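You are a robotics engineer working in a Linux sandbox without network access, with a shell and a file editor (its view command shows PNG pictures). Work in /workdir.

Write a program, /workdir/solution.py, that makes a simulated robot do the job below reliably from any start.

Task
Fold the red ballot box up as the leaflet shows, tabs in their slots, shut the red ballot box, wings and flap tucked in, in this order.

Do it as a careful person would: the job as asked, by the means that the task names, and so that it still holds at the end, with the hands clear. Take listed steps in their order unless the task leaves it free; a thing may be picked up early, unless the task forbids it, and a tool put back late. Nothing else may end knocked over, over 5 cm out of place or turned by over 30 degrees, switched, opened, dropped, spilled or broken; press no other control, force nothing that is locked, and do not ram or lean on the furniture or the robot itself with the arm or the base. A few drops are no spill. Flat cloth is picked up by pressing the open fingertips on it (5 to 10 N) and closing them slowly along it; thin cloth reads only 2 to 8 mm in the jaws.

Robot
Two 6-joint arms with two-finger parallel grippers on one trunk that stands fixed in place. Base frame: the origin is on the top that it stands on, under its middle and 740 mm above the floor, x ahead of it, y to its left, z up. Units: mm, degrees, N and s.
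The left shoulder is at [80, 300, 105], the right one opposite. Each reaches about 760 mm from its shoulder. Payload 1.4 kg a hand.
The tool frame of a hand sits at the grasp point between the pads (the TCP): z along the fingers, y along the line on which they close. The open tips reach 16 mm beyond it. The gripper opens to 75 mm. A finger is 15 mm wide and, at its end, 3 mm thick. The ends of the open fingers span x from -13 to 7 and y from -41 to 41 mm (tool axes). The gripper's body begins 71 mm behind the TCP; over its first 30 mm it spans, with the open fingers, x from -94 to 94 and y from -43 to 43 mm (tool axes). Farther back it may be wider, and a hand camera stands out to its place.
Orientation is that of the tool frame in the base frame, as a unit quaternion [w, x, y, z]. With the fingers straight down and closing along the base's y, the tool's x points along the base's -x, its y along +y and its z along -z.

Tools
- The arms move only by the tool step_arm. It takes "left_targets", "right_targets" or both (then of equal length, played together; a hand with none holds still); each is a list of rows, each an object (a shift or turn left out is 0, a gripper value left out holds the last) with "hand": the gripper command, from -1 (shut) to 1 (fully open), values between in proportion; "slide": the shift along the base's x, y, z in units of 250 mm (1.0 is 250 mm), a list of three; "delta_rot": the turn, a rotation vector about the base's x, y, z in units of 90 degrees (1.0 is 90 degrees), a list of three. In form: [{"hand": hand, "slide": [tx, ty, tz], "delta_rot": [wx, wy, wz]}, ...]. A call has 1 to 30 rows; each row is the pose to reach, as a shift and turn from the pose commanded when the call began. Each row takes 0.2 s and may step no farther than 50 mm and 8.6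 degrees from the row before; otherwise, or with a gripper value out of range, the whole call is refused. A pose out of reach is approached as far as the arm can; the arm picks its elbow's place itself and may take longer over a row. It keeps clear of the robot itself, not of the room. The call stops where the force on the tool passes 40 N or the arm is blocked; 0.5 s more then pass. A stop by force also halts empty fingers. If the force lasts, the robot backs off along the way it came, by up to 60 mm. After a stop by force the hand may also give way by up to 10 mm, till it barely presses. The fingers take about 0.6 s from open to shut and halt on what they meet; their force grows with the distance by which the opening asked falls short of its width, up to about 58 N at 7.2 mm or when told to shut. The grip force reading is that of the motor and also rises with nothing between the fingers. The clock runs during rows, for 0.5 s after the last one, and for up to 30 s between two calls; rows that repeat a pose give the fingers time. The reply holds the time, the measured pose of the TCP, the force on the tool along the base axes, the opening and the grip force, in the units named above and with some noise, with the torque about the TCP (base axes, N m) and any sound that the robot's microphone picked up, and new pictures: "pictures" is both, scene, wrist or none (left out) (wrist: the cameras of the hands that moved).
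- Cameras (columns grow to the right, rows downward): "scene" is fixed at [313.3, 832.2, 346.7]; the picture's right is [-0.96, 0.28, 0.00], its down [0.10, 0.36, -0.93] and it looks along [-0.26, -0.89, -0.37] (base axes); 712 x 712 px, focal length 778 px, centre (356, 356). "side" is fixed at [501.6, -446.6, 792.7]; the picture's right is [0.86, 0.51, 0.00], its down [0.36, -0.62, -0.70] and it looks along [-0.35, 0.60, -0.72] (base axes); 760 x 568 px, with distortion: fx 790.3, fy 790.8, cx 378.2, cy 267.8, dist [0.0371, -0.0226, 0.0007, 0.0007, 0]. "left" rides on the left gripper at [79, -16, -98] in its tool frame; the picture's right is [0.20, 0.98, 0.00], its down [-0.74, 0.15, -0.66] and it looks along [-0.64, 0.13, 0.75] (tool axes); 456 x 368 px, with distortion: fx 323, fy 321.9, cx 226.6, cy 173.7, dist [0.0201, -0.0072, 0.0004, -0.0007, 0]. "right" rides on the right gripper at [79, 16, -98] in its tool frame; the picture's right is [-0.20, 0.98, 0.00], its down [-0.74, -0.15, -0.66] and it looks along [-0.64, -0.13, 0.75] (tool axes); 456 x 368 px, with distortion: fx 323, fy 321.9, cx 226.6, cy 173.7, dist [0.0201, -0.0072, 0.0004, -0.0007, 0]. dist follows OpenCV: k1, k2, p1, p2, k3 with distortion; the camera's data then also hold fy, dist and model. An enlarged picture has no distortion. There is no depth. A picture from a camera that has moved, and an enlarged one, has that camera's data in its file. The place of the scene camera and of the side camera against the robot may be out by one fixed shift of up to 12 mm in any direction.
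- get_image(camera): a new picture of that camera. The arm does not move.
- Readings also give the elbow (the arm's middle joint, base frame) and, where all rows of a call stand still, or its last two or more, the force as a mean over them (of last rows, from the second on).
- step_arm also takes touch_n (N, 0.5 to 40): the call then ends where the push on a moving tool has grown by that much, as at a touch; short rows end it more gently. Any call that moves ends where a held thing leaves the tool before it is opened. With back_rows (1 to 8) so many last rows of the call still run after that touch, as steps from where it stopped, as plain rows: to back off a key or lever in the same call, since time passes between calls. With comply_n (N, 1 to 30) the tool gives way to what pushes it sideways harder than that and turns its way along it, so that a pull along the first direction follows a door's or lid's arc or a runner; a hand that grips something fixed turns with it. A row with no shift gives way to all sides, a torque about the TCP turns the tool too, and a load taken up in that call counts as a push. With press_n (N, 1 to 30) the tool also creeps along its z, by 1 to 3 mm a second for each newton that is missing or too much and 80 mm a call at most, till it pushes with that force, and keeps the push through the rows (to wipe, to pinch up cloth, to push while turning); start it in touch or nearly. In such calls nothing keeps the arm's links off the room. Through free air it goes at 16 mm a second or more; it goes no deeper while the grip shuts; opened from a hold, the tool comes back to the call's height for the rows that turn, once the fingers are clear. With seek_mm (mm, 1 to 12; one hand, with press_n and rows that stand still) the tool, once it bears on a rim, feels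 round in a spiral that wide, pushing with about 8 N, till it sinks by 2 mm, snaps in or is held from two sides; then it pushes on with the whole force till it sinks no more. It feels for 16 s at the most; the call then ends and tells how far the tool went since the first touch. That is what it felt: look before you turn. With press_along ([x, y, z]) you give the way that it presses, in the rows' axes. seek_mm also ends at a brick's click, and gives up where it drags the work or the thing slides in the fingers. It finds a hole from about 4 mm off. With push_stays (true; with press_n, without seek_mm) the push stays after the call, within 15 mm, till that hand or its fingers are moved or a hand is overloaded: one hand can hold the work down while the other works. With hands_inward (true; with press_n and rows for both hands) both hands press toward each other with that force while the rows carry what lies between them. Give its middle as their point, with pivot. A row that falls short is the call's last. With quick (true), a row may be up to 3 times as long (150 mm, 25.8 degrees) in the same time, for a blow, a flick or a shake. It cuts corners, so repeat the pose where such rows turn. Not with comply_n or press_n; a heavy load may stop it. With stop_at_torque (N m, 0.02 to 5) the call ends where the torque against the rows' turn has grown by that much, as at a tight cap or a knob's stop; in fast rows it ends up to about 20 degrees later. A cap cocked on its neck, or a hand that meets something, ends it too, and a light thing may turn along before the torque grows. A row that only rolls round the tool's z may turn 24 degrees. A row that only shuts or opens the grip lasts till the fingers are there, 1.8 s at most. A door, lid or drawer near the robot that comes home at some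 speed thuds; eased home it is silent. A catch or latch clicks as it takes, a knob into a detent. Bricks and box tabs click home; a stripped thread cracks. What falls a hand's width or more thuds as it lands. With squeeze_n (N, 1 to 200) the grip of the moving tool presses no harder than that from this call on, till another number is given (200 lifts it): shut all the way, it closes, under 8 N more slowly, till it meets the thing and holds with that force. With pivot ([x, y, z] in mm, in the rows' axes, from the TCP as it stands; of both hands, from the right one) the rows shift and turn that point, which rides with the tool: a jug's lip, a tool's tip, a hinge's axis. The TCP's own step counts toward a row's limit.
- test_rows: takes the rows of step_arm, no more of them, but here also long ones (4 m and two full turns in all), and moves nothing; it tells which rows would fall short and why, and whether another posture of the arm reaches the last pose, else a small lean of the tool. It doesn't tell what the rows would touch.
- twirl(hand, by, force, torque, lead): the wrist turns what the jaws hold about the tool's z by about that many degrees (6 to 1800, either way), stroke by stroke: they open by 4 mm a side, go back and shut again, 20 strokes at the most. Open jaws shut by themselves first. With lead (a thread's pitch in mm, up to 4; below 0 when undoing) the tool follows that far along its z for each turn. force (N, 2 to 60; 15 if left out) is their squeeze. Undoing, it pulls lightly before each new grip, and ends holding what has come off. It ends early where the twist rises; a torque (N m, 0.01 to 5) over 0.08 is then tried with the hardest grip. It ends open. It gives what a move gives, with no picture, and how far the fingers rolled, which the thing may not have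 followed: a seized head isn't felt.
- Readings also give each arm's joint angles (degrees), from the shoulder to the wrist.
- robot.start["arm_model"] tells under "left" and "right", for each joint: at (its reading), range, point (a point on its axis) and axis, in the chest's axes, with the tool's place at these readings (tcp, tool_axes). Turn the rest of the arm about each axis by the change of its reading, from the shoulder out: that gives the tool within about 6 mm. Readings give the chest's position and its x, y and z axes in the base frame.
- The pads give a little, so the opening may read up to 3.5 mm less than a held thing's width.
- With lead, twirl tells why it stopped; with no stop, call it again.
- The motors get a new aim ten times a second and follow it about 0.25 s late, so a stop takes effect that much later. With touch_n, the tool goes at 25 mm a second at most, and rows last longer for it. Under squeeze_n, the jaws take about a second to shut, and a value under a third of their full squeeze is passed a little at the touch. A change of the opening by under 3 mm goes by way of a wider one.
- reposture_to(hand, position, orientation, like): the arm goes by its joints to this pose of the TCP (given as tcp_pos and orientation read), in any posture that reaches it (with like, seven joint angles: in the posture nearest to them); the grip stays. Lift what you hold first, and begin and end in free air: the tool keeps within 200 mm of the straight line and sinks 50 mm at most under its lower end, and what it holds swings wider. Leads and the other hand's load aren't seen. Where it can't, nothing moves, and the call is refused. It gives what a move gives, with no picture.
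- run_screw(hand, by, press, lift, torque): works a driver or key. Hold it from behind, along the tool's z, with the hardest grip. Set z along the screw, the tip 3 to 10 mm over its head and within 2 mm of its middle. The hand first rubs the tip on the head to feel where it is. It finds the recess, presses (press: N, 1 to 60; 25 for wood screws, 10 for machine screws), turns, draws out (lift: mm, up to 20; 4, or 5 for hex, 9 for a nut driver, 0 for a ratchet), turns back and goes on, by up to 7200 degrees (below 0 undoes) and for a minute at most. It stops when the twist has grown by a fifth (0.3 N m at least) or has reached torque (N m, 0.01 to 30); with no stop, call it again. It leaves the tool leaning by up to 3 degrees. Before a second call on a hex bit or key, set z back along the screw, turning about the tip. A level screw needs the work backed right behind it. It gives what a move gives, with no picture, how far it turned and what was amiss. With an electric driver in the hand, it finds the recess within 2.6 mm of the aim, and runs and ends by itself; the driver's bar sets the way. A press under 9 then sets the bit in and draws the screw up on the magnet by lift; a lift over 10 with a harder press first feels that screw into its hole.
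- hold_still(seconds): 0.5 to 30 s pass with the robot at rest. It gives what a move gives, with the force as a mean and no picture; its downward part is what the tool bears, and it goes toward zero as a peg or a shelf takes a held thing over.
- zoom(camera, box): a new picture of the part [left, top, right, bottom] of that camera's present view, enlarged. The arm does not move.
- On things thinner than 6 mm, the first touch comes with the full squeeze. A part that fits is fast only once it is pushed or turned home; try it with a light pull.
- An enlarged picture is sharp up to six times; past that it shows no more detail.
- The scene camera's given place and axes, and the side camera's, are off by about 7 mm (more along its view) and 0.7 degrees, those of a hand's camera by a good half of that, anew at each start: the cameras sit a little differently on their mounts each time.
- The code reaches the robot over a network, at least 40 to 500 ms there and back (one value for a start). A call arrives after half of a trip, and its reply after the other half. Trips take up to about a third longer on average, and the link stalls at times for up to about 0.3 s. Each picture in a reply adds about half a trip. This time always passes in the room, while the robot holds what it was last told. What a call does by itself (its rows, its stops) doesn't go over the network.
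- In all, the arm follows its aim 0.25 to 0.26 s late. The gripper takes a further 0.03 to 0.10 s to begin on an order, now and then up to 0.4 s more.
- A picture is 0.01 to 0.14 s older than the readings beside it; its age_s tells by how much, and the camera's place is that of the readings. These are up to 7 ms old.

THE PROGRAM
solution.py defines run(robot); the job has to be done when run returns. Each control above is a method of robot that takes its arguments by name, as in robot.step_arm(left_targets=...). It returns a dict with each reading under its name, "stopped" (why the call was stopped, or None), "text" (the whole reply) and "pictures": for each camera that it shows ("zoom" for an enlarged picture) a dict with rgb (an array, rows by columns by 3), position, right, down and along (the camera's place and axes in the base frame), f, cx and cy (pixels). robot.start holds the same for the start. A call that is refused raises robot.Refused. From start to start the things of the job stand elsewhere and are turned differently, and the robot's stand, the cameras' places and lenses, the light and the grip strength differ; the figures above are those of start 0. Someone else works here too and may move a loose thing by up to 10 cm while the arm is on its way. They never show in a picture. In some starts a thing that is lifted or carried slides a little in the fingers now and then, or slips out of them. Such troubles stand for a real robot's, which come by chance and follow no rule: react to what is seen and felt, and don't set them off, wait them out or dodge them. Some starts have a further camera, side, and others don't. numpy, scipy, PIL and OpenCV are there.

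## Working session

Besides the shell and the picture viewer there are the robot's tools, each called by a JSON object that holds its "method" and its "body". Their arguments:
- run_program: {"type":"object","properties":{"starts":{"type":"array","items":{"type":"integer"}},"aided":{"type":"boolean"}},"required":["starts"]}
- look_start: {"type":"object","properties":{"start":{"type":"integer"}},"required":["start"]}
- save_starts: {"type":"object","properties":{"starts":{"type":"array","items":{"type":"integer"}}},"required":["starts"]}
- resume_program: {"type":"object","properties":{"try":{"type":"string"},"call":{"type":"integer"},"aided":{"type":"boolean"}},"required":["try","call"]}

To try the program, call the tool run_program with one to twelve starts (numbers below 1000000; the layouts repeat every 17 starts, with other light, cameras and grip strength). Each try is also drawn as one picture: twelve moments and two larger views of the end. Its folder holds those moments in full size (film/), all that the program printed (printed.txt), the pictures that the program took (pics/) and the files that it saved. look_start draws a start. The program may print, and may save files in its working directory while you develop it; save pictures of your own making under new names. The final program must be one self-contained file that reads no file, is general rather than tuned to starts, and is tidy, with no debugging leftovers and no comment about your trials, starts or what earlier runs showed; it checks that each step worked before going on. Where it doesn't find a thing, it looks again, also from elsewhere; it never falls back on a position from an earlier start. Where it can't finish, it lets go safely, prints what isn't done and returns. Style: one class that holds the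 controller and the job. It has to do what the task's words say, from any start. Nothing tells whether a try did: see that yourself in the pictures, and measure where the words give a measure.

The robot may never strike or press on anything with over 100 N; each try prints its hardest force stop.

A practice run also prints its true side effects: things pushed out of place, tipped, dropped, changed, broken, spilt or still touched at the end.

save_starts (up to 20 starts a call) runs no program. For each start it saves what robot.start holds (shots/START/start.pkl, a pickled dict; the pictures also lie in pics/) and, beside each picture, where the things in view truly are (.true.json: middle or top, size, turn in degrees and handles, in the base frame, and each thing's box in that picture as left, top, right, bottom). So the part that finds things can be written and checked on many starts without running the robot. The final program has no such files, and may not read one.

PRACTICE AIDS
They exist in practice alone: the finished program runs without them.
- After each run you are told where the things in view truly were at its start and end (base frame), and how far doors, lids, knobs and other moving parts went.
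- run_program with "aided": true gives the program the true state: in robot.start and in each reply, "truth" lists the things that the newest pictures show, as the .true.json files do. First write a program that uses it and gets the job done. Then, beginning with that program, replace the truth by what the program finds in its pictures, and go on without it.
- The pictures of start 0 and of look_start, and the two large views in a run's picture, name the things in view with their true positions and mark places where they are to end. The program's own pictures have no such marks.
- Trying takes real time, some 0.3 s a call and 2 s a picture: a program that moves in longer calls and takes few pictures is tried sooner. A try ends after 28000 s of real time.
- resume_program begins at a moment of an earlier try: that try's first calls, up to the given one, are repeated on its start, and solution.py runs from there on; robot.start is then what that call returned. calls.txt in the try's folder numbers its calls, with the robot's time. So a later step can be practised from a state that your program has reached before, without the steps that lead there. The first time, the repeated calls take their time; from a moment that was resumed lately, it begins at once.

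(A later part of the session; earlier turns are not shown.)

```bash
cd /workdir && cat dev/d_job.py
```

```text
    # ------------------------------------------------------------ handling

    def press(self, hand, aim):
        """Brings the shut fingers down on an aim and presses with its push."""
        self.travel(hand, self.moved(aim, (0, 0, 20)))
        self.move(12, hold=1, **{hand: self.moved(aim, (0, 0, -2), 0.2)})
        self.move(12, hold=2, **{hand: self.moved(aim, (0, 0, -2), 1)})

    def lift_off(self, hand, by=(0, 0, 30), grip=None):
        """Takes the load off a hand where it is, and draws it away."""
        here = self.aim(self.tip(hand), self.box_axes().T @ self.pose(hand)[1], grip=grip)
        self.move(20, **{hand: [here, self.moved(here, by)]})

    def pin(self, hand, points, way, leans):
        """Presses the floor down at one of some points, clear of the other hand's way and of what that folds."""
        ways = ([self.aim((*point, 2 * HALF + 6 * abs(r[2, 0])), r, (0, 0, -20), 0, angles=angles, touch=["floor"])
                 for angles in ({}, zip(NAMES[1:], way[-1].state[6:]))]
                for r in tool_turns(leans) for point in points)
        self.press(hand, self.roomiest(hand, ways, self.sweep(OTHER[hand], way[-3:]), 20)[0])

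    def push_aim(self, crease, angle, panel, point, r, angles=(), touch=()):
        """The aim at which the shut fingers bear on a panel's outside, near a point, with a crease at an angle."""
        angles = {crease: angle, **dict(angles)}
        place, frame = self.spot(panel, (*point, 0), angles)
        skin = BLADE_SKIN @ r.T @ frame + (*point, 0)
        depth = skin[on_panel(INDEX[panel], skin[:, :2]), 2].max()
        _, hinge, (dx, dy), _ = PANELS[crease]
        lever = abs(np.subtract(point, hinge) @ (dy, -dx))
        force = MOMENT[crease.rstrip("+-")] / lever * np.clip((angle - self.angle(crease)) / 20, 0, 1)
        return self.aim(place - (depth + HALF) * frame[:, 2], r, force * frame[:, 2], 0, angles=angles,
                        touch=[panel, *touch])

    # ------------------------------------------------------------ the front wall

    def find_table_edge(self, hand):
        """Feels for the table's far edge, beside the blank."""
        frames, near, far = panel_frames(self.box), 230.0, 430.0
        lines = [block(np.arange(near + 40, far, 10), (y,), (0,)) for y in SIGN[hand] * np.arange(0, 420, 10)]
        y = next(line[0, 1] for line in lines[12:] if card_distance(frames, line).min() > 22)
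        r = self.box_axes().T @ axes((0.15, 0, -1), (0, -SIGN[hand], 0))
        for _ in range(4):
            x = (near + far) / 2
            aim = self.aim(self.to_box(np.array([x, y, 15])), r, grip=0)
            self.travel(hand, aim, margin=10)
            self.move(12, hold=2, **{hand: self.moved(aim, (0, 0, -27))})
            near, far = (x, far) if self.pose(hand)[0][2] > -4.5 else (near, x)
            self.move(**{hand: aim})
        self.edge = far + 4

    def drag_blank(self, hand, shift):
        """Presses on the flat blank's middle and slides it along the table."""
        along = self.box_axes().T @ np.r_[shift, 0]
        along += 9 * unit(along)
        ways = ([self.aim((0, y, 3) + t * along, r, 3.2 * unit(along) - (0, 0, 9), 0, touch=NAMES) for t in (0, 0.5, 1)]
                for r in tool_turns((0, 20)) for y in (45, 20, -10))
        way = self.roomiest(hand, ways, enough=35)
        start = self.moved(way[0], (0, 0, 0))
        start.load = (np.array([0, 0, -9.0]), start.load[1])
        self.press(hand, start)
        self.move(10, hold=1, **{hand: [self.moved(a, (0, 0, -2), 1) for a in way]})
        self.lift_off(hand)
        self.box[:2] += shift

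    def raise_front(self, hand):
        other = OTHER[hand]
        self.find_table_edge(hand)
        self.travel(hand, self.home[hand])
        x = 45 * np.sign(self.box_axes()[0, 0])
        for _ in range(4):
            lack = self.edge + 6 - self.to_base((x, -95, 0))[0]
            if abs(lack - -8) < 14:
                break
            self.drag_blank(other, (lack + 8, 0))
            self.travel(other, self.home[other])
            self.look()
        self.check('edge')
        self.scoop_front(hand, x)

    def scoop_front(self, hand, x):
        other = OTHER[hand]
        ways = ([self.push_aim("front", a, "front", (x, y), r) for a, y in
                 ((-4, -110), (12, -110), (30, -107), (50, -104), (70, -104), (90, -104), (110, -104), (128, -104), (144, -104))]
                for r in blade_turns((0, 1, 0), (40, 34, 28, 22)))
        way = self.roomiest(hand, ([self.moved(w[0], (0, -30, z)) for z in (45, 0)] + w for w in ways), MAST_BALLS, 18)
        points = [p for p in product((x, 0, -x), (25, 40)) if self.to_base((*p, 0))[0] < self.edge - 35]
        self.pin(other, points, way, (0, 20, 35))
        self.travel(hand, way[0])
        self.follow(hand, way[1:], 2.5)
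        self.move(**{hand: [self.moved(a, (0, 0, 0)) for a in way[-2:-5:-1]] + [self.moved(way[-4], (0, -35, 10))]})
        self.box[STATE["front"]] = sprung(144)
        self.lift_off(other, (0, 0, 40))
        self.look()

    # ------------------------------------------------------------ the front wall as a handle

    def stations(self, goal):
        """Places (x, y, z, yaw) of the box on the way to a goal (x, y, yaw)."""
        change = np.array([*goal[:2], 0, goal[2]]) - self.box[:4]
        change[3] = (change[3] + 180) % 360 - 180
        return [self.box[:4] + t * change for t in np.linspace(0, 1, 2 + int(abs(change[3]) / 15))]

    def take_hold(self, hand, goal, leans=(0, 20, -20), places=(0,), other=None):
        """Grips the front wall from above, in a way that lets the box be taken to a goal."""
        ways = ([self.aim((x, -56.5, 24), r, grip=44, box=box, touch=["front"]) for box in self.stations(goal)]
                for lean in leans for x in places for side in (1, -1)
                for r in [axes((sind(lean), 0, -cosd(lean)), (side, 0, 0))])
        aim = self.roomiest(hand, ways, other)[0]
        over = self.moved(aim, (0, -40 * cosd(self.angle("front")), 0))
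        self.travel(hand, self.moved(over, (0, 0, 55)))
        offset = self.follow(hand, over, 2.5, 2)
        self.move(hold=4, **{hand: self.moved(aim, offset, grip=0)})
        self.holder, self.handle = hand, (self.to_box(aim.pose[0]), self.box_axes().T @ aim.pose[1])
        self.box[STATE["front"]] = 90

    def held_aim(self, box=None, lift=0.0, tilt=0.0, press=0.0):
        """The holding hand's aim for a place of the box, lifted, or tilted so that its + end rises."""
        (place, r), lean, pivot = self.handle, turn(y=-tilt), np.array([-98 * np.sign(tilt), 0, 0])
        return self.aim(pivot + lean @ (place - pivot) + (0, 0, lift), lean @ r, (0, 0, -press), 0, box=box)

    def carry(self, goal):
        stations = self.stations(goal)
        self.move(**{self.holder: [self.held_aim(box, 3) for box in stations]})
        self.box[:4] = stations[-1]
        self.follow(self.holder, self.held_aim(), 2.5, 2)

    def let_go(self):
        hand, self.holder = self.holder, None
        here = self.aim(self.tip(hand), self.handle[1], grip=44)
        self.move(hold=3, **{hand: here})
        self.move(**{hand: self.moved(here, (0, 0, 60))})

    # ------------------------------------------------------------ the back wall

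    def back_ways(self, x):
        for r in blade_turns((0, -1, 0), (54, 48, 42)):
            way = [self.push_aim("back", a, "flap", (x, y), r) for a, y in ((5, 274), (20, 270), (38, 266), (56, 262), (74, 258), (92, 250))]
            way += [self.push_aim("back", a, "lid", (x, y), r) for a, y in ((102, 200), (106, 145))]
            way += [self.push_aim("back", a, "back", (x, 106), r, {"lid": min(0, 125 - a)}, ["lid"]) for a in (108, 122, 136, 146, 154)]
            yield [self.moved(way[0], (0, 30, z)) for z in (30, 0)] + way

    def raise_back(self, hand, goal):
        other, end = OTHER[hand], np.sign(cosd(goal[2]))
        self.travel(other, self.home[other])
        self.take_hold(hand, goal)
        self.carry(goal);self.look()
        way = self.roomiest(other, self.back_ways(52 * end))
        self.travel(other, way[0])
        self.move(hold=2, **{hand: self.held_aim(tilt=13 * end)})
        self.follow(other, way[1:3], 3, 1)
        self.move(**{hand: self.held_aim()})
        self.let_go()
        upright, aslant = (self.aim((48 * end, -22, 2), turn(x=lean) @ axes((0, 0, -1), (-end, 0, 0)), (0, 0, -20), 0, touch=["floor"])
                           for lean in (8, 38))
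        self.press(hand, upright)
        self.follow(other, way[3:-5], 8, 0)
        self.move(10, **{hand: aslant});self.snap('lean','side');self.show('lean')
        self.verbose=1
        self.follow(other, way[-5:], 2)
        self.verbose=0
        self.snap('end');self.show('end')
        self.move(**{other: [self.moved(a, (0, 0, 0)) for a in way[:-6:-2]] + [self.moved(way[-5], (0, 60, 10))]})
        self.move(10, **{hand: upright})
        self.lift_off(hand, (0, 0, 80))
        self.look()

    # ------------------------------------------------------------ ears and side walls

    def ear_ways(self, wall, end, top=160):
        name, side = f"{wall} ear{MARK[end]}", 1 if wall == "back" else -1
        first = self.angle(name)
        angles = np.linspace(first - 12, top, 2 + int((top - first) / 24))
        for lean, swing, roll in product((40, 50, 28), (0.3, 0), range(0, 360, 45)):
            r = turn(y=end * lean) @ turn(z=roll) @ DOWN
            way = [self.push_aim(name, a, name, (134 * end, 76 * side), turn(z=-end * side * swing * (a - 30)) @ r, (),
                                 ["floor", "outer" + MARK[end]])
                   for a in angles]
            yield [self.moved(way[0], (30 * end, 5 * side, 30))] + way

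    def fold_ear(self, hand, wall, end):
        name = f"{wall} ear{MARK[end]}"
        way = self.roomiest(hand, self.ear_ways(wall, end), enough=20)
        self.travel(hand, way[0])
        self.follow(hand, way[1:], 2);self.snap('ear','side');self.show('ear')
        self.box[STATE[name]] = sprung(way[-1].state[STATE[name]])
        back = [self.moved(a, (0, 0, 0)) for a in way[::-1] if a.state[STATE[name]] > self.angle(name) - 30]
        self.move(12, **{hand: back});self.snap('earback','side');self.show('earback')
        self.move(**{hand: self.moved(back[-1], (30 * end, 0, 30))});self.snap('earout','side');self.show('earout')

    def side_ways(self, end):
        outer, inner = "outer" + MARK[end], "inner" + MARK[end]
        for y, r in product((0, 30, -30), blade_turns((-end, 0, 0), (54, 48, 42))):
            way = [self.push_aim(outer, a, inner, (x * end, y), r) for a, x in ((9, 216), (28, 213), (50, 210), (72, 208), (92, 205))]
            yield [self.moved(way[0], (30 * end, 0, z)) for z in (30, 0)] + way

    def raise_side(self, hand, end):
        way = self.roomiest(hand, self.side_ways(end), enough=18)
        self.travel(hand, way[0])
        self.move(hold=2, **{self.holder: self.held_aim(tilt=8 * end)});self.snap('tilt','side');self.show('tilt')
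        self.follow(hand, way[1:3], 3, 1)
        self.move(**{self.holder: self.held_aim(press=4)})
        self.follow(hand, way[3:], 3, 1);self.snap('side','side');self.show('side')
        self.move(**{hand: [self.moved(a, (12 * end, 0, -8)) for a in way[:-4:-1]] + [self.moved(way[-3], (45 * end, 0, -10))]})
        self.box[STATE["outer" + MARK[end]]] = sprung(92)

    def nudge_back(self, hand, end):
        """Pushes the back wall upright by its wing, so that its ears lie low enough for the side walls."""
        wing = "wing" + MARK[end]
        ways = ([self.push_aim("back", a, wing, (122 * end, 186), r, angles, ["lid"])
                 for a, angles in ((self.angle("back") - 10, {}), (85, {}), (96, {"lid": 4, wing: 4}))]
                for back, slant, roll in product((20, 8, -4), (50, 65, 35), range(0, 360, 45))
                for r in [turn(x=-back) @ turn(y=end * slant) @ turn(z=roll) @ DOWN])
        way = self.roomiest(hand, ways, enough=18)
        self.travel(hand, way[0])
        self.follow(hand, way[1:], 4, 1);self.snap('nudge','side');self.show('nudge')
        self.move(**{hand: [self.moved(a, (0, 0, 0)) for a in way[::-1]]})

    def roll_ways(self, end):
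        outer, top, inner = (name + MARK[end] for name in ("outer", "top", "inner"))
        for slant, y, side in product((8, 16, 24, 0), (-14, -26, -2), (-1,)):
            way = []
            for wall, roll, lean in ((self.angle(outer) - 14, 0, 38), (62, 10, 36), (82, 18, 32), (90, 38, 26), (90, 62, 22),
                                     (90, 86, 20), (90, 108, 16), (90, 130, 10), (90, 150, 3), (90, 166, 0), (90, 180, 0)):
                angles = {outer: wall, top: roll / 2, inner: roll / 2}
                place, frame = self.spot(inner, (214 * end, y, -HALF), angles)
                r = turn(x=slant) @ turn(y=end * lean) @ axes((0, 0, -1), (0, side, 0))
                grip = 70 if roll < 90 else (100.5 - end * place[0]) / cosd(lean)
                push = MOMENT["inner"] / 50 * frame[:, 2] * min(1, (roll + 1) / 18) if roll < 90 else (-2.5 * end, 0, -2.4 * sind(roll))
                way.append(self.aim(place, r, push, grip, (0, -end * np.sign(r[0, 1]) * grip / 2, 0), angles,
                                    touch=[outer, top, inner, "floor", "front ear" + MARK[end], "back ear" + MARK[end]]))
            yield [self.moved(way[0], (25 * end, 0, 0))] + way

    def roll_side(self, hand, end):
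        way = self.roomiest(hand, self.roll_ways(end), enough=18)
        self.travel(hand, way[0])
        offset = self.follow(hand, way[1:5], 9, 0)
        self.follow(hand, way[5:-1], 2, 0, offset)
        self.last=way[-1];self.check('straddle');self.seat_tabs(hand, end, way[-1])

    def seat_tabs(self, hand, end, last):
        """Pinches the double wall, bears down and loosens the jaws, so that they drag the tabs into their slots."""
        upright, y = self.box_axes().T @ last.pose[1], self.to_box(last.pose[0])[1]

        def aim(grip, press=0, z=28):
            return self.aim((95 * end, y, z), upright, (0, 0, -press), grip)

        self.clicks = 0
        for loose in (10.2, 9.6, 10.6):
            self.move(hold=3, **{hand: aim(7)})
            self.move(5, hold=2, **{hand: aim(7, 30)})
            self.move(hold=2, **{hand: aim(loose, 30)});self.show('seat',[hand])
            self.move(hold=1, **{hand: aim(15, z=22)})
            if self.clicks >= 2:
                break
        self.move(hold=1, **{hand: aim(30)})
        self.move(**{hand: aim(30, z=95)})
        for name, angle in (("outer", 90), ("top", 83), ("inner", 97), ("front ear", 90), ("back ear", 90)):
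            self.box[STATE[name + MARK[end]]] = angle
        if self.clicks < 2:
            self.press(hand, self.roomiest(hand, self.top_ways(end, (0, 10), 15), enough=18)[0])
            self.lift_off(hand)
        self.look()

    def top_ways(self, end, leans, force):
        """Ways to press on the top of a side wall."""
        for lean, slant, side in product(leans, (0, 15, -15), (1, -1)):
            r = turn(x=slant) @ turn(y=end * lean) @ axes((0, 0, -1), (side, 0, 0))
            yield [self.aim((94 * end, 0, 66), r, (0, 0, -force), 0,
                            touch=[n + MARK[end] for n in ("outer", "top", "inner", "front ear", "back ear")])]

    # ------------------------------------------------------------ the lid

    def beside_lid(self, end, steps, touch):
        """Ways in from the side of the upright lid; a step is (x, y, z on the lid, opening, wing's angle, force on it)."""
        wing, upright = "wing" + MARK[end], {"lid": 90 - self.angle("back")}
        origin, lid = self.spot("lid", (0, 0, 0), upright)
        for slant in (52, 60, 44):
            r = lid @ axes((-end * sind(slant), -cosd(slant), 0), (0, 1, 0))
            yield [self.aim(origin + lid @ (x * end, y, z), r, lid @ (-end * sind(angle), 0, cosd(angle)) * force, grip,
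                            (0, np.sign(r[:, 1] @ lid[:, 2]) * grip / 2, 0), {wing: angle, **upright}, touch=[wing, *touch])
                   for x, y, z, grip, angle, force in steps]

    def flap_ways(self, end):
        for lean, slant, side in product((30, 42, 18), (0, 15, -15), (1, -1)):
            r = turn(x=slant) @ turn(y=end * lean) @ axes((0, 0, -1), (side, 0, 0))
            yield [self.push_aim("flap", a, "flap", (0, 272), r) for a in (self.angle("flap") - 24, 15, 40, 65, 88, 106)]

    def crease_flap(self, hand, end):
        """One hand grips the lid across the flat wing at that end, and the other pushes the flap over."""
        other = OTHER[hand]
        steps = [(x, y, z, grip, 0, 0) for x, y, z, grip in ((150, 215, 26, 60), (68, 176, 28, 60), (68, 176, 0, 0))]
        way = self.roomiest(hand, self.beside_lid(end, steps, ["lid", "flap"]), enough=14)
        self.travel(hand, way[0])
        offset = self.follow(hand, way[1], 2.5, 2)
        self.move(hold=4, **{hand: self.moved(way[2], offset)})
        self.box[STATE["lid"]] = way[2].state[STATE["lid"]]
        self.let_go()
        self.anchor(hand, self.moved(way[2], offset));self.look();self.check('clamp')
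        push = self.roomiest(other, self.flap_ways(-end), enough=18)
        self.travel(other, push[0])
        self.verbose=2
        self.follow(other, push[1:], 2, 2)
        self.verbose=0
        self.follow(other, [self.moved(a, (0, 8, 4)) for a in push[-2:-5:-1]], 99, 0)
        self.box[STATE["flap"]], self.braced = sprung(106), None
        self.lift_off(other, (-30 * end, 0, 20))
        self.move(hold=3, **{hand: self.moved(way[1], offset)})
        self.move(**{hand: self.moved(way[0], offset)})

    def fold_wing(self, hand, end):
        """Sweeps a wing round with one finger, pinches it toward the lid and lets it spring back."""
        steps = [(x, 160, *rest) for x, *rest in (
            (150, -28, 56, 0, 0), (120, -22, 56, 0, 0), (120, 14, 56, 20, 1.2), (110, 32, 56, 52, 2.4), (88, 38, 56, 90, 3),
            (70, 34, 48, 116, 3), (59, 25, 34, 138, 2), (54, 12.5, 14, 161, 0),
            (54, 22, 27, 161, 0), (54, 36, 41, 140, 0), (56, 50, 55, 120, 0), (62, 68, 74, 95, 0))]
        way = self.roomiest(hand, self.beside_lid(end, steps, ["lid"]), enough=14)
        self.travel(hand, way[0])
        self.verbose=2
        offset = self.follow(hand, way[1:7], 3, 2)
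        self.follow(hand, way[7], 99, 0, offset)
        self.verbose=0
        self.move(6, **{hand: [self.moved(a, offset) for a in way[8:]]})
        self.move(**{hand: self.moved(way[-1], (75 * end, 0, 45))})
        self.box[STATE["wing" + MARK[end]]] = 95
        self.look()

    def tuck_ways(self, x):
        """Ways on which a fingertip on the flap steers the lid down and the flap behind the front wall."""
        back, lid, flap = (self.angle(name) for name in ("back", "lid", "flap"))
        stages = [(back + lid - 8, flap - 8, 4, 0), (back + lid, flap, 4, 0), (108, 68, 8, 60), (124, 82, 14, 95), (136, 96, 22, 115),
                  (144, 104, 28, 130), (151, 104, 28, 140), (157, 102, 28, 150)]
        for slant, side, more in product((25, 35, 12, 45), (1, -1), (0, 10)):
            way = []
            for total, angle, lean, moment in stages:
                angles = {"back": 83, "lid": total - 83, "flap": angle}
                r = turn(x=lean + more) @ turn(y=-np.sign(x) * slant) @ axes((0, 0, -1), (side, 0, 0))
                aim, (_, frame) = self.push_aim("flap", angle, "flap", (x, 267), r, angles, ["front"]), self.spot("flap", (0, 0, 0), angles)
                across = 3.3 * max(0, angle - flap + 8 * (moment > 0)) / 38
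                along = (moment - across * (38 + 109 * cosd(angle))) / (109 * sind(angle))
                aim.load = (self.box_axes() @ frame @ (0, along, across), aim.load[1])
                way.append(aim)
            yield way

    def tuck_flap(self, hand, end):
        """Shuts the lid while the other hand presses the box down by the side wall at that end."""
        other = OTHER[hand]
        way = self.roomiest(hand, self.tuck_ways(40 * end), MAST_BALLS, 18)
        pins = ([self.aim((94.6 * end, y, 66), turn(x=slant) @ turn(y=end * lean) @ axes((0, 0, -1), (0, side, 0)), (0, 0, -22), 0,
                          touch=[n + MARK[end] for n in ("outer", "top", "inner", "front ear", "back ear")], angles=angles)
                 for angles in ({}, zip(NAMES[1:], way[-1].state[6:]))]
                for lean, slant, side, y in product((38, 48), (0, 15, -15), (1, -1), (-5,)))
        pin = self.roomiest(other, pins, self.sweep(hand, way), 14)[0]
        self.travel(other, self.moved(pin, (0, 0, 25)))
        offset = self.follow(other, self.moved(pin, (0, 0, 5)), 1.2, 3)
        self.move(8, hold=2, **{other: self.moved(pin, offset - (0, 0, 2), 0.3)})
        self.move(8, hold=2, **{other: self.moved(pin, offset - (0, 0, 2), 1)});self.snap('pin');self.show('pin')
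        self.travel(hand, way[0])
        self.verbose=2
        offset = self.follow(hand, way[1:6], 2.5, 3)
        self.follow(hand, way[6:], 2.5, 1, offset)
        self.verbose=0
        self.lift_off(hand, (0, -35, 25))
        self.box[6:] = way[-1].state[6:]
        self.look();self.check('tucked')
        self.press_lid(hand, end)
        self.lift_off(other, (20 * end, 0, 40))

    def press_lid(self, hand, end):
        ways = ([self.push_aim("lid", total - self.angle("back"), "lid", (0, 205), r, {"flap": 270 - total - 8}, ["flap"])
                 for total in (self.angle("back") + self.angle("lid") - 10, 170, 181)]
                for r in tool_turns((20, 35)))
        way = self.roomiest(hand, ways, enough=20)
        self.travel(hand, way[0])
        self.follow(hand, way[1:], 1.5, 3);self.snap('shut');self.show('shut')
        self.lift_off(hand, (0, 0, 50))
```

```bash
cd /workdir && cat dev/devkit.py dev/exp.py dev/off.py mk v; cat /tmp/lib.py; head -120 runs/047_start11/printed.txt
```

```text
import pickle, base64, zlib, time, traceback
from PIL import Image
np.set_printoptions(precision=1, suppress=True, linewidth=200)
TN={'front wall':'front','back wall':'back','lid':'lid','tuck flap':'flap'}
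for w,e in (('right','+'),('left','-')):
    TN.update({w+' front ear':'front ear'+e,w+' back ear':'back ear'+e,w+' outer wall':'outer'+e,w+' wall top':'top'+e,w+' inner wall':'inner'+e,w+' lid wing':'wing'+e})
def short(n): return {'front':'F','back':'B','lid':'L','flap':'P'}.get(n) or (''.join(w[0] for w in n.split())+n[-1])
def ints(v): return '['+','.join(f'{x:.0f}' for x in v)+']'
OFFLINE=False
class Dev(BallotBoxJob):
    def __init__(s,robot):
        s.n=0;s.truth={};s.t0=time.time();s.fresh=set()
        if STATE_BLOB:
            s.__dict__.update(pickle.loads(zlib.decompress(base64.b64decode(STATE_BLOB))));s.robot=robot;s.t0=time.time();s.verbose=0;s.__dict__.setdefault('clicks',0);s.__dict__.setdefault('braced',None);s.__dict__.setdefault('unsure',set(HANDS))
        else: super().__init__(robot)
        s.note(robot.start)
    def note(s,r):
        if r.get('truth'): s.fresh=set()
        for x in r.get('truth') or []:
            if x['name'].startswith('red ballot box'): s.truth[TN.get(x['name'][15:],x['name'][15:])]=x;s.fresh.add(TN.get(x['name'][15:],''))
    def call(s,control,**a):
        s.n+=1;r=super().call(control,**a);s.note(r)
        extra=[l for l in r['text'].split('\n') if not l.startswith(('chest','taken','t:','left_','right_')) and 'times;' not in l and 'joints allow' not in l]
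        if extra: print('TEXT',s.n,extra)
        return r
    def drive(s,ways,*a,**k):
        for h,w in ways.items():
            for q,g in w:
                if joint_room(q)<1: print('LIMIT',s.n+1,h,ints(q));break
        return super().drive(ways,*a,**k)
    def true_state(s):
        t=s.truth;x=s.box.copy()
        for n in NAMES[1:]:
            if n in t: x[STATE[n]]=t[n]['now']
        x[:2]=t['']['centre'][:2];x[3]=t['']['yaw']
        if 'outer+' in s.fresh and 'outer-' in s.fresh:
            u=np.array(t['outer+']['pivot'])-t['outer-']['pivot'];x[3]=np.degrees(np.arctan2(u[1],u[0]))
        return x
    def gauge(s):
        "offset between my frame and the truth"
        t=s.true_state();s.dyaw=s.box[3]-t[3];s.dpos=s.box[:3]-turn(z=s.dyaw)@t[:3]
    def cheat(s):
        t=s.true_state();t[:3]=turn(z=s.dyaw)@t[:3]+s.dpos;t[3]+=s.dyaw;s.box=t
    def show(s,tag,hands=HANDS):
        t=s.true_state() if s.truth else s.box
        a=' '.join(f"{short(n)}={t[STATE[n]]:.0f}"+('' if n in s.fresh else '?') for n in NAMES[1:] if abs(t[STATE[n]])>1.5 and not(n[-1] in '+-' and n[:4]!='wing' and t[STATE['top'+n[-1]]]>79 and t[STATE['inner'+n[-1]]]>93 and tag!='seat'))
        b=s.truth.get('',{})
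        print(f"{tag}#{s.n}",' '.join(f"{h[0].upper()}{ints(s.tip(h))}f{ints(s.force(h))}g{s.opening(h):.0f}" for h in hands),ints(b.get('centre',s.box[:2])),f"{t[3]:.0f}/{b.get('tilt',0)}",a if a!=getattr(s,'last_a',0) else '');s.last_a=a
    def keep(s,name,view,state=None,overlay=True):
        im=view.rgb.copy()
        if overlay:
            for u in silhouette(view,s.camera_pose(view),panel_frames(s.box if state is None else state))[2]: cv2.circle(im,tuple(np.round(u).astype(int).tolist()),1,(0,255,255),-1)
        Image.fromarray(im).save(f'v{s.n:03d}_{name}_{view.camera}.jpg',quality=88)
    def snap(s,name,*cams,overlay=False):
        for c in cams or s.fixed: s.keep(name,s.picture(c),overlay=overlay)
    def check(s,name):
        d={k:v for k,v in s.__dict__.items() if k!='robot'};d['reading']={k:v for k,v in s.reading.items() if k!='pictures'}
        for k in('eye','fixed'): d[k]={c:SimpleNamespace(**{a:b for a,b in v.__dict__.items() if a not in('rgb','excess','red')}) for c,v in d[k].items()}
        pickle.dump(d,open(f'ck_{name}.pkl','wb'));print('CHECK',name,'call',s.n,'t',s.reading['t'],'real',round(time.time()-s.t0))
    def roomiest(s,hand,ways,other=None,*a,**k):
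        t=time.time();w=super().roomiest(hand,ways,other,*a,**k);o=s.shape(OTHER[hand]) if other is None else other
        R=np.array([[3*joint_room(q),*s.rooms(hand,q,a.grip or 0,panel_frames(a.state),o,a.touch)] for a in w for q in [motor_angles(hand,a.pose,s.error[hand])]])
        r=turn(z=-w[-1].state[3])@w[-1].pose[1]
        if s.verbose or OFFLINE or R.min()<10: print(' plan',hand,ints(R.min(0)),'z',ints(100*r[:,2]),'x',ints(100*r[:,0]),'q',ints(s.command(hand,w[-1])),f'{time.time()-t:.1f}s')
        return w
    def look(s,*a,**k):
        s.snap('look');s.cheat();s.show('look',())
    verbose=0
    def trace(s,hand,aim,lack,offset):
        if s.verbose:
            if s.verbose>1: s.snap('t',s.cam)
            s.show(f' lack{ints(lack)}off{ints(offset)}',[hand])
    cam='side'
    def audit(s,hand,aims,tag=''):
        "clearances of aims: joints, root, mast, other arm, table, card"
        other=s.shape(OTHER[hand]);fr=panel_frames(s.box);g=s.grip[hand]
        for a in aims:
            g=g if a.grip is None else a.grip
            q=motor_angles(hand,a.pose,s.error[hand]);print(tag,ints(s.command(hand,a)),ints(s.rooms(hand,q,g,fr,other)))
    def close(s,name,cam,point,mm=30):
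        "zoomed picture round a point given in box axes"
        if cam in HANDS:
            p,r=s.pose(cam);place,look=s.mount[cam];e=s.error[cam];pose=(p+r@(place+e[12:15]),r@look@turn(*e[15:]));v=s.eye[cam]
        else: v=s.fixed[cam];pose=s.camera_pose(v)
        w=s.to_base(np.asarray(point,float));u=project(v,pose,w);h=v.size/v.size[0]*mm*v.focal[0]/np.linalg.norm(w-pose[0]);u=np.clip(u,h,v.size-h)
        r=s.call('zoom',camera=cam,box=[int(x) for x in(*(u-h),*(u+h))])
        im=(255*(r['pictures']['zoom']['rgb']/255.)**.6).astype(np.uint8);Image.fromarray(im).save(f'v{s.n:03d}_{name}_{cam}.jpg',quality=88)
    def point(s,hand,at):
        p,r=s.pose(hand);return s.to_box(p+r@at)
    def setup(s):
        print('found',s.find_blank(),s.box[:4])
        for h in HANDS: s.take_over(h,(s.sent[h][0]+[-20,0,10],s.sent[h][1]))
        fit=s.calibrate();print('share',np.round(fit.share,2).tolist(),'apex',fit.apex);print(s.box[:4],{k:v for k,v in s.error.items()})
        if s.truth: s.gauge();print('gauge',s.dpos,s.dyaw)
        s.check('cal')
def run(robot):
    s=Dev(robot);s.home={h:np.array([0,15,82,78,90,0.]) for h in HANDS}
    s.travel('right',s.home['right'])
    g=(225,15,-77);s.carry(g);s.look()
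    s.crease_flap('right',1)
    for h in HANDS: s.travel(h,s.home[h])
    s.look();s.check('flap')
    s.take_hold('left',g,(38,),(-38,));s.carry(g);s.move(left=s.held_aim(press=6));s.look()
    s.fold_wing('right',1);s.check('wing1')
    s.travel('right',s.home['right'])
    g=(225,-15,-103);s.carry(g);s.let_go();s.travel('left',s.home['left']);s.look()
    s.take_hold('right',g,(-38,),(38,));s.carry(g);s.move(right=s.held_aim(press=6));s.look()
    s.fold_wing('left',-1);s.travel('left',s.home['left'])
    s.carry((238,0,-92));s.let_go();s.travel('right',s.home['right'])
    s.look();s.check('wings')
    if not OFFLINE: return
    s.tuck_flap('left',1)
"offline run of the built solution.py on an ideal robot (needs a checkpoint blob)"
import sys,numpy as np
G={};exec(open('/workdir/solution.py').read(),G)
from scipy.spatial.transform import Rotation
D=G['Dev'];G['OFFLINE']=True
def call(s,control,**a):
    s.n+=1;r=dict(s.reading);r.update(text='',stopped=None)
    for h in G['HANDS']:
        p,R=s.sent[h]
        if getattr(s,'want',{}).get(h) is not None:
            pose,load=s.want[h];q=G['motor_angles'](h,pose,s.error[h])+G['FLEX']*G['torques'](h,G['motor_angles'](h,pose,s.error[h]),*load);p,R=G['chain'](h,q)[0]
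        r[h+'_tcp_pos']=p-16*R[:,2];r[h+'_orientation']=np.roll(Rotation.from_matrix(R).as_quat(),1);r[h+'_gripper_width']=max(s.grip[h],2.5)
    s.reading=r;return r
D.call=call;D.force=lambda s,h:np.array([0,0,9.]);D.close=D.snap=D.show=D.look=D.cheat=D.check=lambda *a,**k:None
old,oldt=D.move,D.travel
def move(s,*a,**k):
    s.want=getattr(s,'want',{})
    for h in G['HANDS']:
        if h in k: w=k[h][-1] if isinstance(k[h],list) else k[h];s.want[h]=(w.pose,w.load)
    old(s,*a,**k)
def travel(s,h,*a,**k):
    s.want=getattr(s,'want',{});s.want[h]=None;oldt(s,h,*a,**k)
D.move=move;D.travel=travel
def edge(s,h): s.edge=300
D.find_table_edge=edge
class R: start={}
G['run'](R())
#!/usr/bin/env python3
"mk [checkpoint.pkl]: dev build of solution.py from dev/*.py + dev/exp.py"
import sys,base64,zlib,pickle,glob
import numpy
blob='None'
if len(sys.argv)>1:
    f=sorted(glob.glob(f'/workdir/runs/{sys.argv[1]}*/ck_{sys.argv[2]}.pkl'))[-1];b=open(f,'rb').read();blob=repr(base64.b64encode(zlib.compress(b)).decode());print(f,'call',pickle.loads(b)['n'])
src=''.join(open(f'/workdir/dev/{n}.py').read() for n in('a_geo','b_vis','c_ctl','d_job','devkit','exp'))
open('/workdir/solution.py','w').write(src+'\nSTATE_BLOB='+blob+'\n');compile(src,'solution.py','exec')
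#!/usr/bin/env python3
"v COLS WIDTH [regex] [rundir-glob]: montage of the newest run's saved views"
import sys,glob,re,os
sys.path.insert(0,'/workdir/dev')
from mont import mont
d=sorted(glob.glob('/workdir/runs/'+(sys.argv[4] if len(sys.argv)>4 else '*')))[-1]
f=[x for x in sorted(glob.glob(d+'/v*.png')+glob.glob(d+'/v*.jpg')) if re.search(sys.argv[3] if len(sys.argv)>3 else '.',os.path.basename(x))]
if os.path.exists('/workdir/pics/m.png'): os.remove('/workdir/pics/m.png')
print(d,len(f));mont(f,cols=int(sys.argv[1]),w=int(sys.argv[2]))
import numpy as np
G={};exec(open('/workdir/solution.py').read(),G);globals().update(G)
class R: start={}
s=G['Dev'](R());s.home={h:np.array([0,15,82,78,90,0.]) for h in HANDS}
def rep(hand,way,other=None):
    o=MAST_BALLS if other is None else other
    Q=np.array([motor_angles(hand,a.pose,s.error[hand]) for a in way]);J=np.minimum(Q-LOW,HIGH-Q).min(0)
    Rr=np.array([s.rooms(hand,q,a.grip or 0,panel_frames(a.state),o,a.touch) for a,q in zip(way,Q)]).min(0)
    return f"room {s.room(hand,way,o):.0f} J{ints(J)} R{ints(Rr)}"
look#373  [224,15,2] -76/0 F=90 B=85 L=-4
look#381  [225,15,2] -76/0 F=90 B=85 L=4
CHECK clamp call 381 t 653.4 real 83
   drift [2,9,1]
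 lack[3,23,7]off[0,0,0]#385 L[-2,43,210]f[1,1,1]g0 [231,19,2] -79/1 F=90 B=85 L=2
   drift [1,10,11]
 lack[4,17,17]off[3,10,6]#387 L[-4,33,205]f[-1,-0,-1]g0 [237,29,11] -79/6 F=90 B=85 L=-2
   drift [-1,8,17]
 lack[1,0,13]off[6,19,15]#389 L[-2,35,202]f[1,1,1]g0 [236,36,18] -78/8 F=90 B=85 L=-3
   drift [-3,1,22]
 lack[-2,-16,13]off[7,19,25]#391 L[-0,38,190]f[0,0,0]g0 [229,37,24] -77/8 
   drift [-4,-3,19]
 lack[-3,-17,5]off[5,10,25]#393 L[-1,35,182]f[1,-0,3]g0 [224,35,20] -77/8 
   drift [-4,-4,19]
 lack[-3,-13,4]off[3,0,25]#395 L[-1,29,182]f[1,1,2]g0 [223,35,20] -76/8 
   drift [-4,-5,18]
 lack[0,-2,5]off[1,-9,25]#397 L[-4,19,181]f[1,2,2]g0 [223,34,19] -76/9 F=90 B=85 L=-3 P=2
look#407  [222,19,2] -78/0 F=90 B=85 L=-3
CHECK flap call 407 t 688.8 real 217
look#416  [225,13,2] -77/0 
 lack[-2,-2,4]off[0,0,0]#419 R[122,113,101]f[1,1,0]g56 [225,13,2] -77/0 
 lack[0,-2,1]off[-2,-1,3]#421 R[120,78,104]f[2,2,1]g55 [225,13,3] -77/1 F=90 B=91 L=2 w+=11
 lack[-3,-2,1]off[-2,-3,4]#423 R[113,60,104]f[3,4,-2]g55 [223,13,3] -77/1 F=91 B=91 L=4 w+=37
 lack[-0,-3,-1]off[-4,-4,5]#425 R[88,55,106]f[3,3,-1]g55 [223,13,3] -77/1 F=91 B=91 L=2 w+=92
 lack[3,3,-2]off[-4,-7,4]#427 R[67,48,107]f[1,1,-0]g49 [223,14,2] -77/1 F=91 B=91 L=-4 w+=126
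 lack[0,2,-3]off[-2,-4,3]#429 R[59,51,108]f[2,-0,-1]g33 [223,14,2] -77/0 F=90 B=91 L=-5 w+=144
 lack[0,1,-3]off[-2,-2,0]#431 R[59,52,107]f[2,-2,0]g34 [223,14,2] -77/0 F=90 B=91 L=-6 w+=144
 lack[1,0,-2]off[-1,-1,-2]#433 R[58,53,107]f[2,-1,0]g34 [223,14,2] -77/0 F=90 B=91 L=-6 w+=147
 lack[-0,3,-1]off[-1,-1,-2]#435 R[54,54,105]f[1,-1,1]g14 [224,14,2] -77/0 F=90 B=90 L=-4 w+=162
look#439  [224,14,2] -77/0 F=90 B=90 L=-4 w+=91
CHECK wing1 call 439 t 732.7 real 384
look#449  [224,-17,2] -103/0 
look#457  [222,-18,2] -103/0 F=90 B=90 L=-3 w+=91
 lack[2,-1,3]off[0,0,0]#460 L[-122,108,102]f[-0,1,-1]g56 [222,-18,2] -103/0 
 lack[1,-2,-1]off[2,-1,2]#462 L[-121,73,106]f[-2,2,-0]g55 [222,-18,3] -103/1 F=91 B=91 L=4 w+=91 w-=12
 lack[3,-5,1]off[2,-3,2]#464 L[-113,58,104]f[-3,4,-1]g55 [222,-18,3] -103/1 F=91 B=91 L=9 w+=91 w-=39
 lack[-2,-1,-1]off[4,-7,2]#466 L[-86,47,106]f[-2,2,-0]g56 [222,-18,3] -103/1 F=91 B=91 L=4 w+=91 w-=104
 lack[-3,5,-2]off[3,-8,2]#468 L[-67,42,107]f[-2,0,0]g48 [222,-18,2] -104/1 F=91 B=91 L=-2 w+=91 w-=127
 lack[0,2,-3]off[1,-4,1]#470 L[-59,47,108]f[-2,-0,0]g34 [222,-19,2] -104/1 F=91 B=91 L=-3 w+=91 w-=145
 lack[0,0,-2]off[1,-3,-2]#472 L[-59,48,107]f[-1,-2,0]g34 [222,-19,2] -104/0 F=90 B=91 L=-3 w+=91 w-=145
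 lack[2,2,-2]off[1,-3,-2]#474 L[-56,49,107]f[-2,-1,2]g14 [222,-19,2] -104/0 F=90 B=90 w+=91 w-=162
look#478  [222,-19,2] -104/0 F=90 B=90 w+=91 w-=89
look#486  [234,-4,2] -92/0 
CHECK wings call 486 t 809.9 real 643
```

```bash
cd /workdir && cat dev/b_vis.py; ls runs/047_start11 runs/047_start11/pics | head -120
```

```text
# ---------------------------------------------------------------- pictures
# A camera pose is (place, axes with the columns right, down, along).

RED = 0.2  # share of red above which a pixel is card


def make_view(picture, camera):
    image = cv2.GaussianBlur(picture["rgb"].astype(np.float32), (0, 0), 0.7)
    excess = image[..., 0] - (image[..., 1] + image[..., 2]) / 2
    u, _, v = np.linalg.svd(np.array([picture["right"], picture["down"], picture["along"]], float).T)
    return SimpleNamespace(
        camera=camera, rgb=picture["rgb"], excess=excess, red=excess / (image.sum(2) + 12),
        given=(np.array(picture["position"], float), u @ v), size=np.array(excess.shape[::-1]),
        focal=np.array([picture["f"], picture.get("fy", picture["f"])]),
        centre=np.array([picture["cx"], picture["cy"]]) - 0.5, lens=picture.get("dist"), rods=[], hands=[])


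def project(view, pose, points):
    local = (points - pose[0]) @ pose[1]
    x, y = (np.clip(local[..., k] / np.maximum(local[..., 2], 1e-3), -1.6, 1.6) for k in (0, 1))
    if view.lens is not None:
        k1, k2, p1, p2 = view.lens[:4]
        rr = x * x + y * y
        grow = 1 + k1 * rr + k2 * rr * rr
        x, y = (x * grow + 2 * p1 * x * y + p2 * (rr + 2 * x * x), y * grow + p1 * (rr + 2 * y * y) + 2 * p2 * x * y)
    return np.stack([x, y], -1) * view.focal + view.centre


def sample(image, pixels):
    return cv2.remap(image, pixels[..., 0].astype(np.float32), pixels[..., 1].astype(np.float32),
                     cv2.INTER_LINEAR, borderMode=cv2.BORDER_REPLICATE)


def in_picture(view, pixels, margin=3):
    return ((pixels > margin) & (pixels < view.size - 1 - margin)).all(-1)


def behind_robot(view, origin, points):
    """Which points the robot hides from a camera at origin."""
    hidden = np.zeros(len(points), bool)
    for a, b, size in view.rods:
        hidden |= rod_distance(origin, points, np.asarray(a, float), np.asarray(b, float)) < size
    for (p, r), opening, margin in view.hands:
        o, d = (origin - p) @ r, (points - origin) @ r
        parts = [(PALM_HULL, o, d)] + [(hull, o * [1, s, 1] - [0, opening / 2, 0], d * [1, s, 1])
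                                       for hull in FINGER_HULLS for s in (1, -1)]
        for hull, start, rays in parts:
            slope = rays @ hull[:, :3].T
            t = -(hull[:, :3] @ start + hull[:, 3] - margin) / np.where(abs(slope) < 1e-9, 1e-9, slope)
            hidden |= np.where(slope < 0, t, 0).max(1).clip(0) < np.where(slope >= 0, t, 1).min(1).clip(None, 1)
    return hidden


def silhouette(view, pose, frames, rim=RIM):
    """Visible samples of the card's outline: panel, flat point, pixel, outward normal."""
    r, p = frames
    panel, origin = rim[:, 0].astype(int), pose[0]
    facing = np.sign(((origin - p) * r[:, :, 2]).sum(1))[panel]
    flat = np.column_stack([rim[:, 1:3], HALF * facing])
    points = np.einsum("nij,nj->ni", r[panel], flat) + p[panel]
    pixels, rays = project(view, pose, points), points - origin
    far = np.linalg.norm(rays, axis=1)
    keep = in_picture(view, pixels) & (rays @ pose[1][:, 2] > 20) & (abs((rays * r[panel, :, 2]).sum(1)) > 0.06 * far)
    rim, panel, facing, flat, points, pixels, rays, far = (
        a[keep] for a in (rim, panel, facing, flat, points, pixels, rays, far))
    outward = np.cross(rays, np.einsum("nij,nj->ni", r[panel, :, :2], rim[:, 3:5])) * facing[:, None]
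    outward /= np.linalg.norm(outward, axis=1)[:, None] + 1e-9
    normals = project(view, pose, points + outward) - pixels
    normals /= np.linalg.norm(normals, axis=1)[:, None] + 1e-9
    keep = np.isinf(first_hit(frames, origin, rays + outward * (2.5 * np.maximum(1, far / view.focal[0]))[:, None]))
    keep[keep] = first_hit(frames, origin, (rays - 0.3 * outward)[keep]) > 1 - 6 / far[keep]
    keep[keep] = ~behind_robot(view, origin, points[keep])
    return panel[keep], flat[keep], pixels[keep], normals[keep]


def match_edges(view, pose, frames, reach):
    """Pairs the outline with steps from red to not red within reach pixels."""
    panel, flat, pixels, normals = silhouette(view, pose, frames)
    found, offset = np.zeros(len(panel), bool), np.zeros(len(panel))
    if len(panel):
        t = np.arange(-reach - 3, reach + 3.01, 0.5)
        line = pixels[:, None] + normals[:, None] * t[None, :, None]
        excess, red, seen, t = sample(view.excess, line), sample(view.red, line), in_picture(view, line, 0), t[6:-6]
        step = excess[:, 4:-8] - excess[:, 8:-4]
        crossing = (red[:, :-12] > RED) & (red[:, 12:] < RED) & seen[:, :-12] & seen[:, 12:]
        score = np.where(crossing, step * np.exp(-0.5 * (t / reach) ** 2), 0)
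        row, best = np.arange(len(panel)), score.argmax(1).clip(1, len(t) - 2)
        a, b, c = (step[row, best + k] for k in (-1, 0, 1))
        offset = t[best] + np.clip(0.25 * (a - c) / np.minimum(a - 2 * b + c, -1e-6), -0.5, 0.5)
        found = score[row, best] > 4
    return SimpleNamespace(panel=panel[found], flat=flat[found], normals=normals[found], sought=panel,
                           pixels=(pixels + normals * offset[:, None])[found])


def edge_errors(view, pose, frames, match):
    points = np.einsum("nij,nj->ni", frames[0][match.panel], match.flat) + frames[1][match.panel]
    return ((project(view, pose, points) - match.pixels) * match.normals).sum(1)


def fit_edges(views, model, x, prior, spread, reaches, extra=None, before=None):
    """Robust least squares of x; model(x) gives (camera pose, panel frames) for each view."""
    x, free = np.array(x, float), np.flatnonzero(spread > 0)
    for reach in reaches:
        if before:
            before(x)
        matches = [match_edges(v, *m, reach) for v, m in zip(views, model(x))]

        def errors(y):
            return np.concatenate([edge_errors(v, *m, e) for v, m, e in zip(views, model(y), matches)]
                                  + [extra(y) if extra else []])

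        base, count = errors(x), sum(len(m.panel) for m in matches)
        slope = np.column_stack([(errors(x + 0.02 * np.eye(len(x))[k]) - base) / 0.02 for k in free])
        change = np.zeros(len(free))
        for _ in range(6):
            weight = 0.4 / (1 + ((base + slope @ change) / max(1.0, reach / 3)) ** 2) ** 2
            weight[count:] = 1
            info = slope.T @ (slope * weight[:, None]) + np.diag(spread[free] ** -2.0)
            change = -np.linalg.solve(info, slope.T @ (weight * base) + (x - prior)[free] / spread[free] ** 2)
        x[free] += change
    doubt = np.zeros(len(x))
    doubt[free] = np.sqrt(np.diag(np.linalg.inv(info)))
    left = np.split((base + slope @ change)[:count], np.cumsum([len(m.panel) for m in matches])[:-1])
    return SimpleNamespace(x=x, doubt=doubt, matches=matches, agree=[abs(e) < 2 for e in left],
                           share=[(abs(e) < 2).sum() / max(1, len(m.sought)) for e, m in zip(left, matches)])


def picture_shift(view, pose, frames, span):
    """The shift in the picture that lays the outline best on the rim of the red."""
    _, _, pixels, normals = silhouette(view, pose, frames)
    if not len(pixels):
        return np.zeros(2)
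    card = cv2.GaussianBlur((view.red > RED).astype(np.float32), (0, 0), 3)
    steps = np.arange(-span, span + 1, 3)
    shifts = np.stack(np.meshgrid(steps, steps), -1).reshape(-1, 1, 2)
    score = (sample(card, pixels - 5 * normals + shifts) - sample(card, pixels + 5 * normals + shifts)).mean(1)
    return shifts[score.argmax(), 0]


def search_blank(views, poses, cell=4.0):
    """Place and yaw of the flat blank on the table, and how well it fits there."""
    xs, ys = np.arange(-500, 900, cell), np.arange(-800, 800, cell)
    points = np.stack([*np.meshgrid(xs, ys), np.full((len(ys), len(xs)), 2 * HALF)], -1)
    votes = np.zeros(points.shape[:2], np.float32)
    for view, pose in zip(views, poses):
        pixels = project(view, pose, points)
        red, seen = sample(view.red, pixels) > RED, in_picture(view, pixels) & ((points - pose[0]) @ pose[1][:, 2] > 50)
        seen[seen & ~red] = ~behind_robot(view, pose[0], points[seen & ~red])
        votes += seen * np.where(red, 1, -1)
    votes, half, best = votes.clip(-1, 1), int(330 / cell), (-np.inf, None)
    for yaw in range(0, 360, 3):
        shape = np.zeros((2 * half + 1,) * 2, np.float32)
        for _, _, _, outline in PANELS.values():
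            cv2.fillConvexPoly(shape, np.int32(16 * (np.array(outline) @ turn(z=yaw)[:2, :2].T / cell + half)), 1,
                               shift=4)
        score = cv2.matchTemplate(votes, (2 * shape - cv2.dilate(shape, np.ones((9, 9)))) / shape.sum(), cv2.TM_CCORR)
        row, column = np.unravel_index(score.argmax(), score.shape)
        if score.max() > best[0]:
            best = (float(score.max()), (xs[column + half], ys[row + half], yaw))
    return best


def finger_apex(view, guess, up):
    """Pixel of a dark fingertip in front of the red card, near a guess; None if it is not clear."""
    steps = np.arange(-26, 26, 0.25)
    across = np.array([-up[1], up[0]])
    patch = sample(view.excess, guess - steps[:, None, None] * up + steps[None, :, None] * across)
    dark = (patch < 0.5 * np.percentile(patch, 70)).astype(np.uint8)
    _, labels = cv2.connectedComponents(dark)
    if not 0.03 < dark.mean() < 0.45 or not labels[-1].any():
        return None
    rows, columns = np.nonzero(labels == np.bincount(labels[-1][labels[-1] > 0]).argmax())
    end = columns[rows < rows.min() + 14]
    if rows.min() == 0 or np.ptp(end) > 70:
        return None
    return guess - steps[rows.min()] * up + (steps[0] + 0.25 * end.mean()) * across

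runs/047_start11:
calls.txt
ck_clamp.pkl
ck_flap.pkl
ck_wing1.pkl
ck_wings.pkl
film
film.png
pics
printed.txt
solution.py
v372_look_scene.jpg
v373_look_side.jpg
v380_look_scene.jpg
v381_look_side.jpg
v385_t_side.jpg
v387_t_side.jpg
v389_t_side.jpg
v391_t_side.jpg
v393_t_side.jpg
v395_t_side.jpg
v397_t_side.jpg
v406_look_scene.jpg
v407_look_side.jpg
v415_look_scene.jpg
v416_look_side.jpg
v419_t_side.jpg
v421_t_side.jpg
v423_t_side.jpg
v425_t_side.jpg
v427_t_side.jpg
v429_t_side.jpg
v431_t_side.jpg
v433_t_side.jpg
v435_t_side.jpg
v438_look_scene.jpg
v439_look_side.jpg
v448_look_scene.jpg
v449_look_side.jpg
v456_look_scene.jpg
v457_look_side.jpg
v460_t_side.jpg
v462_t_side.jpg
v464_t_side.jpg
v466_t_side.jpg
v468_t_side.jpg
v470_t_side.jpg
v472_t_side.jpg
v474_t_side.jpg
v477_look_scene.jpg
v478_look_side.jpg
v485_look_scene.jpg
v486_look_side.jpg

runs/047_start11/pics:
430_zoom.json
430_zoom.png
435_zoom.json
435_zoom.png
436_zoom.json
436_zoom.png
443_zoom.json
443_zoom.png
444_zoom.json
444_zoom.png
448_zoom.json
448_zoom.png
450_zoom.json
450_zoom.png
452_zoom.json
452_zoom.png
455_zoom.json
455_zoom.png
457_zoom.json
457_zoom.png
459_zoom.json
459_zoom.png
461_zoom.json
461_zoom.png
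470_zoom.json
470_zoom.png
471_zoom.json
471_zoom.png
480_zoom.json
480_zoom.png
481_zoom.json
481_zoom.png
484_zoom.json
484_zoom.png
486_zoom.json
486_zoom.png
488_zoom.json
488_zoom.png
490_zoom.json
490_zoom.png
492_zoom.json
492_zoom.png
494_zoom.json
494_zoom.png
496_zoom.json
496_zoom.png
498_zoom.json
498_zoom.png
500_zoom.json
500_zoom.png
503_zoom.json
503_zoom.png
504_zoom.json
504_zoom.png
514_zoom.json
514_zoom.png
515_zoom.json
515_zoom.png
522_zoom.json
522_zoom.png
523_zoom.json
523_zoom.png
526_zoom.json
526_zoom.png
528_zoom.json
```

```bash
cd /workdir && ./v 3 520 'v38|v39' '047*'
```

```text
/workdir/runs/047_start11 9
```

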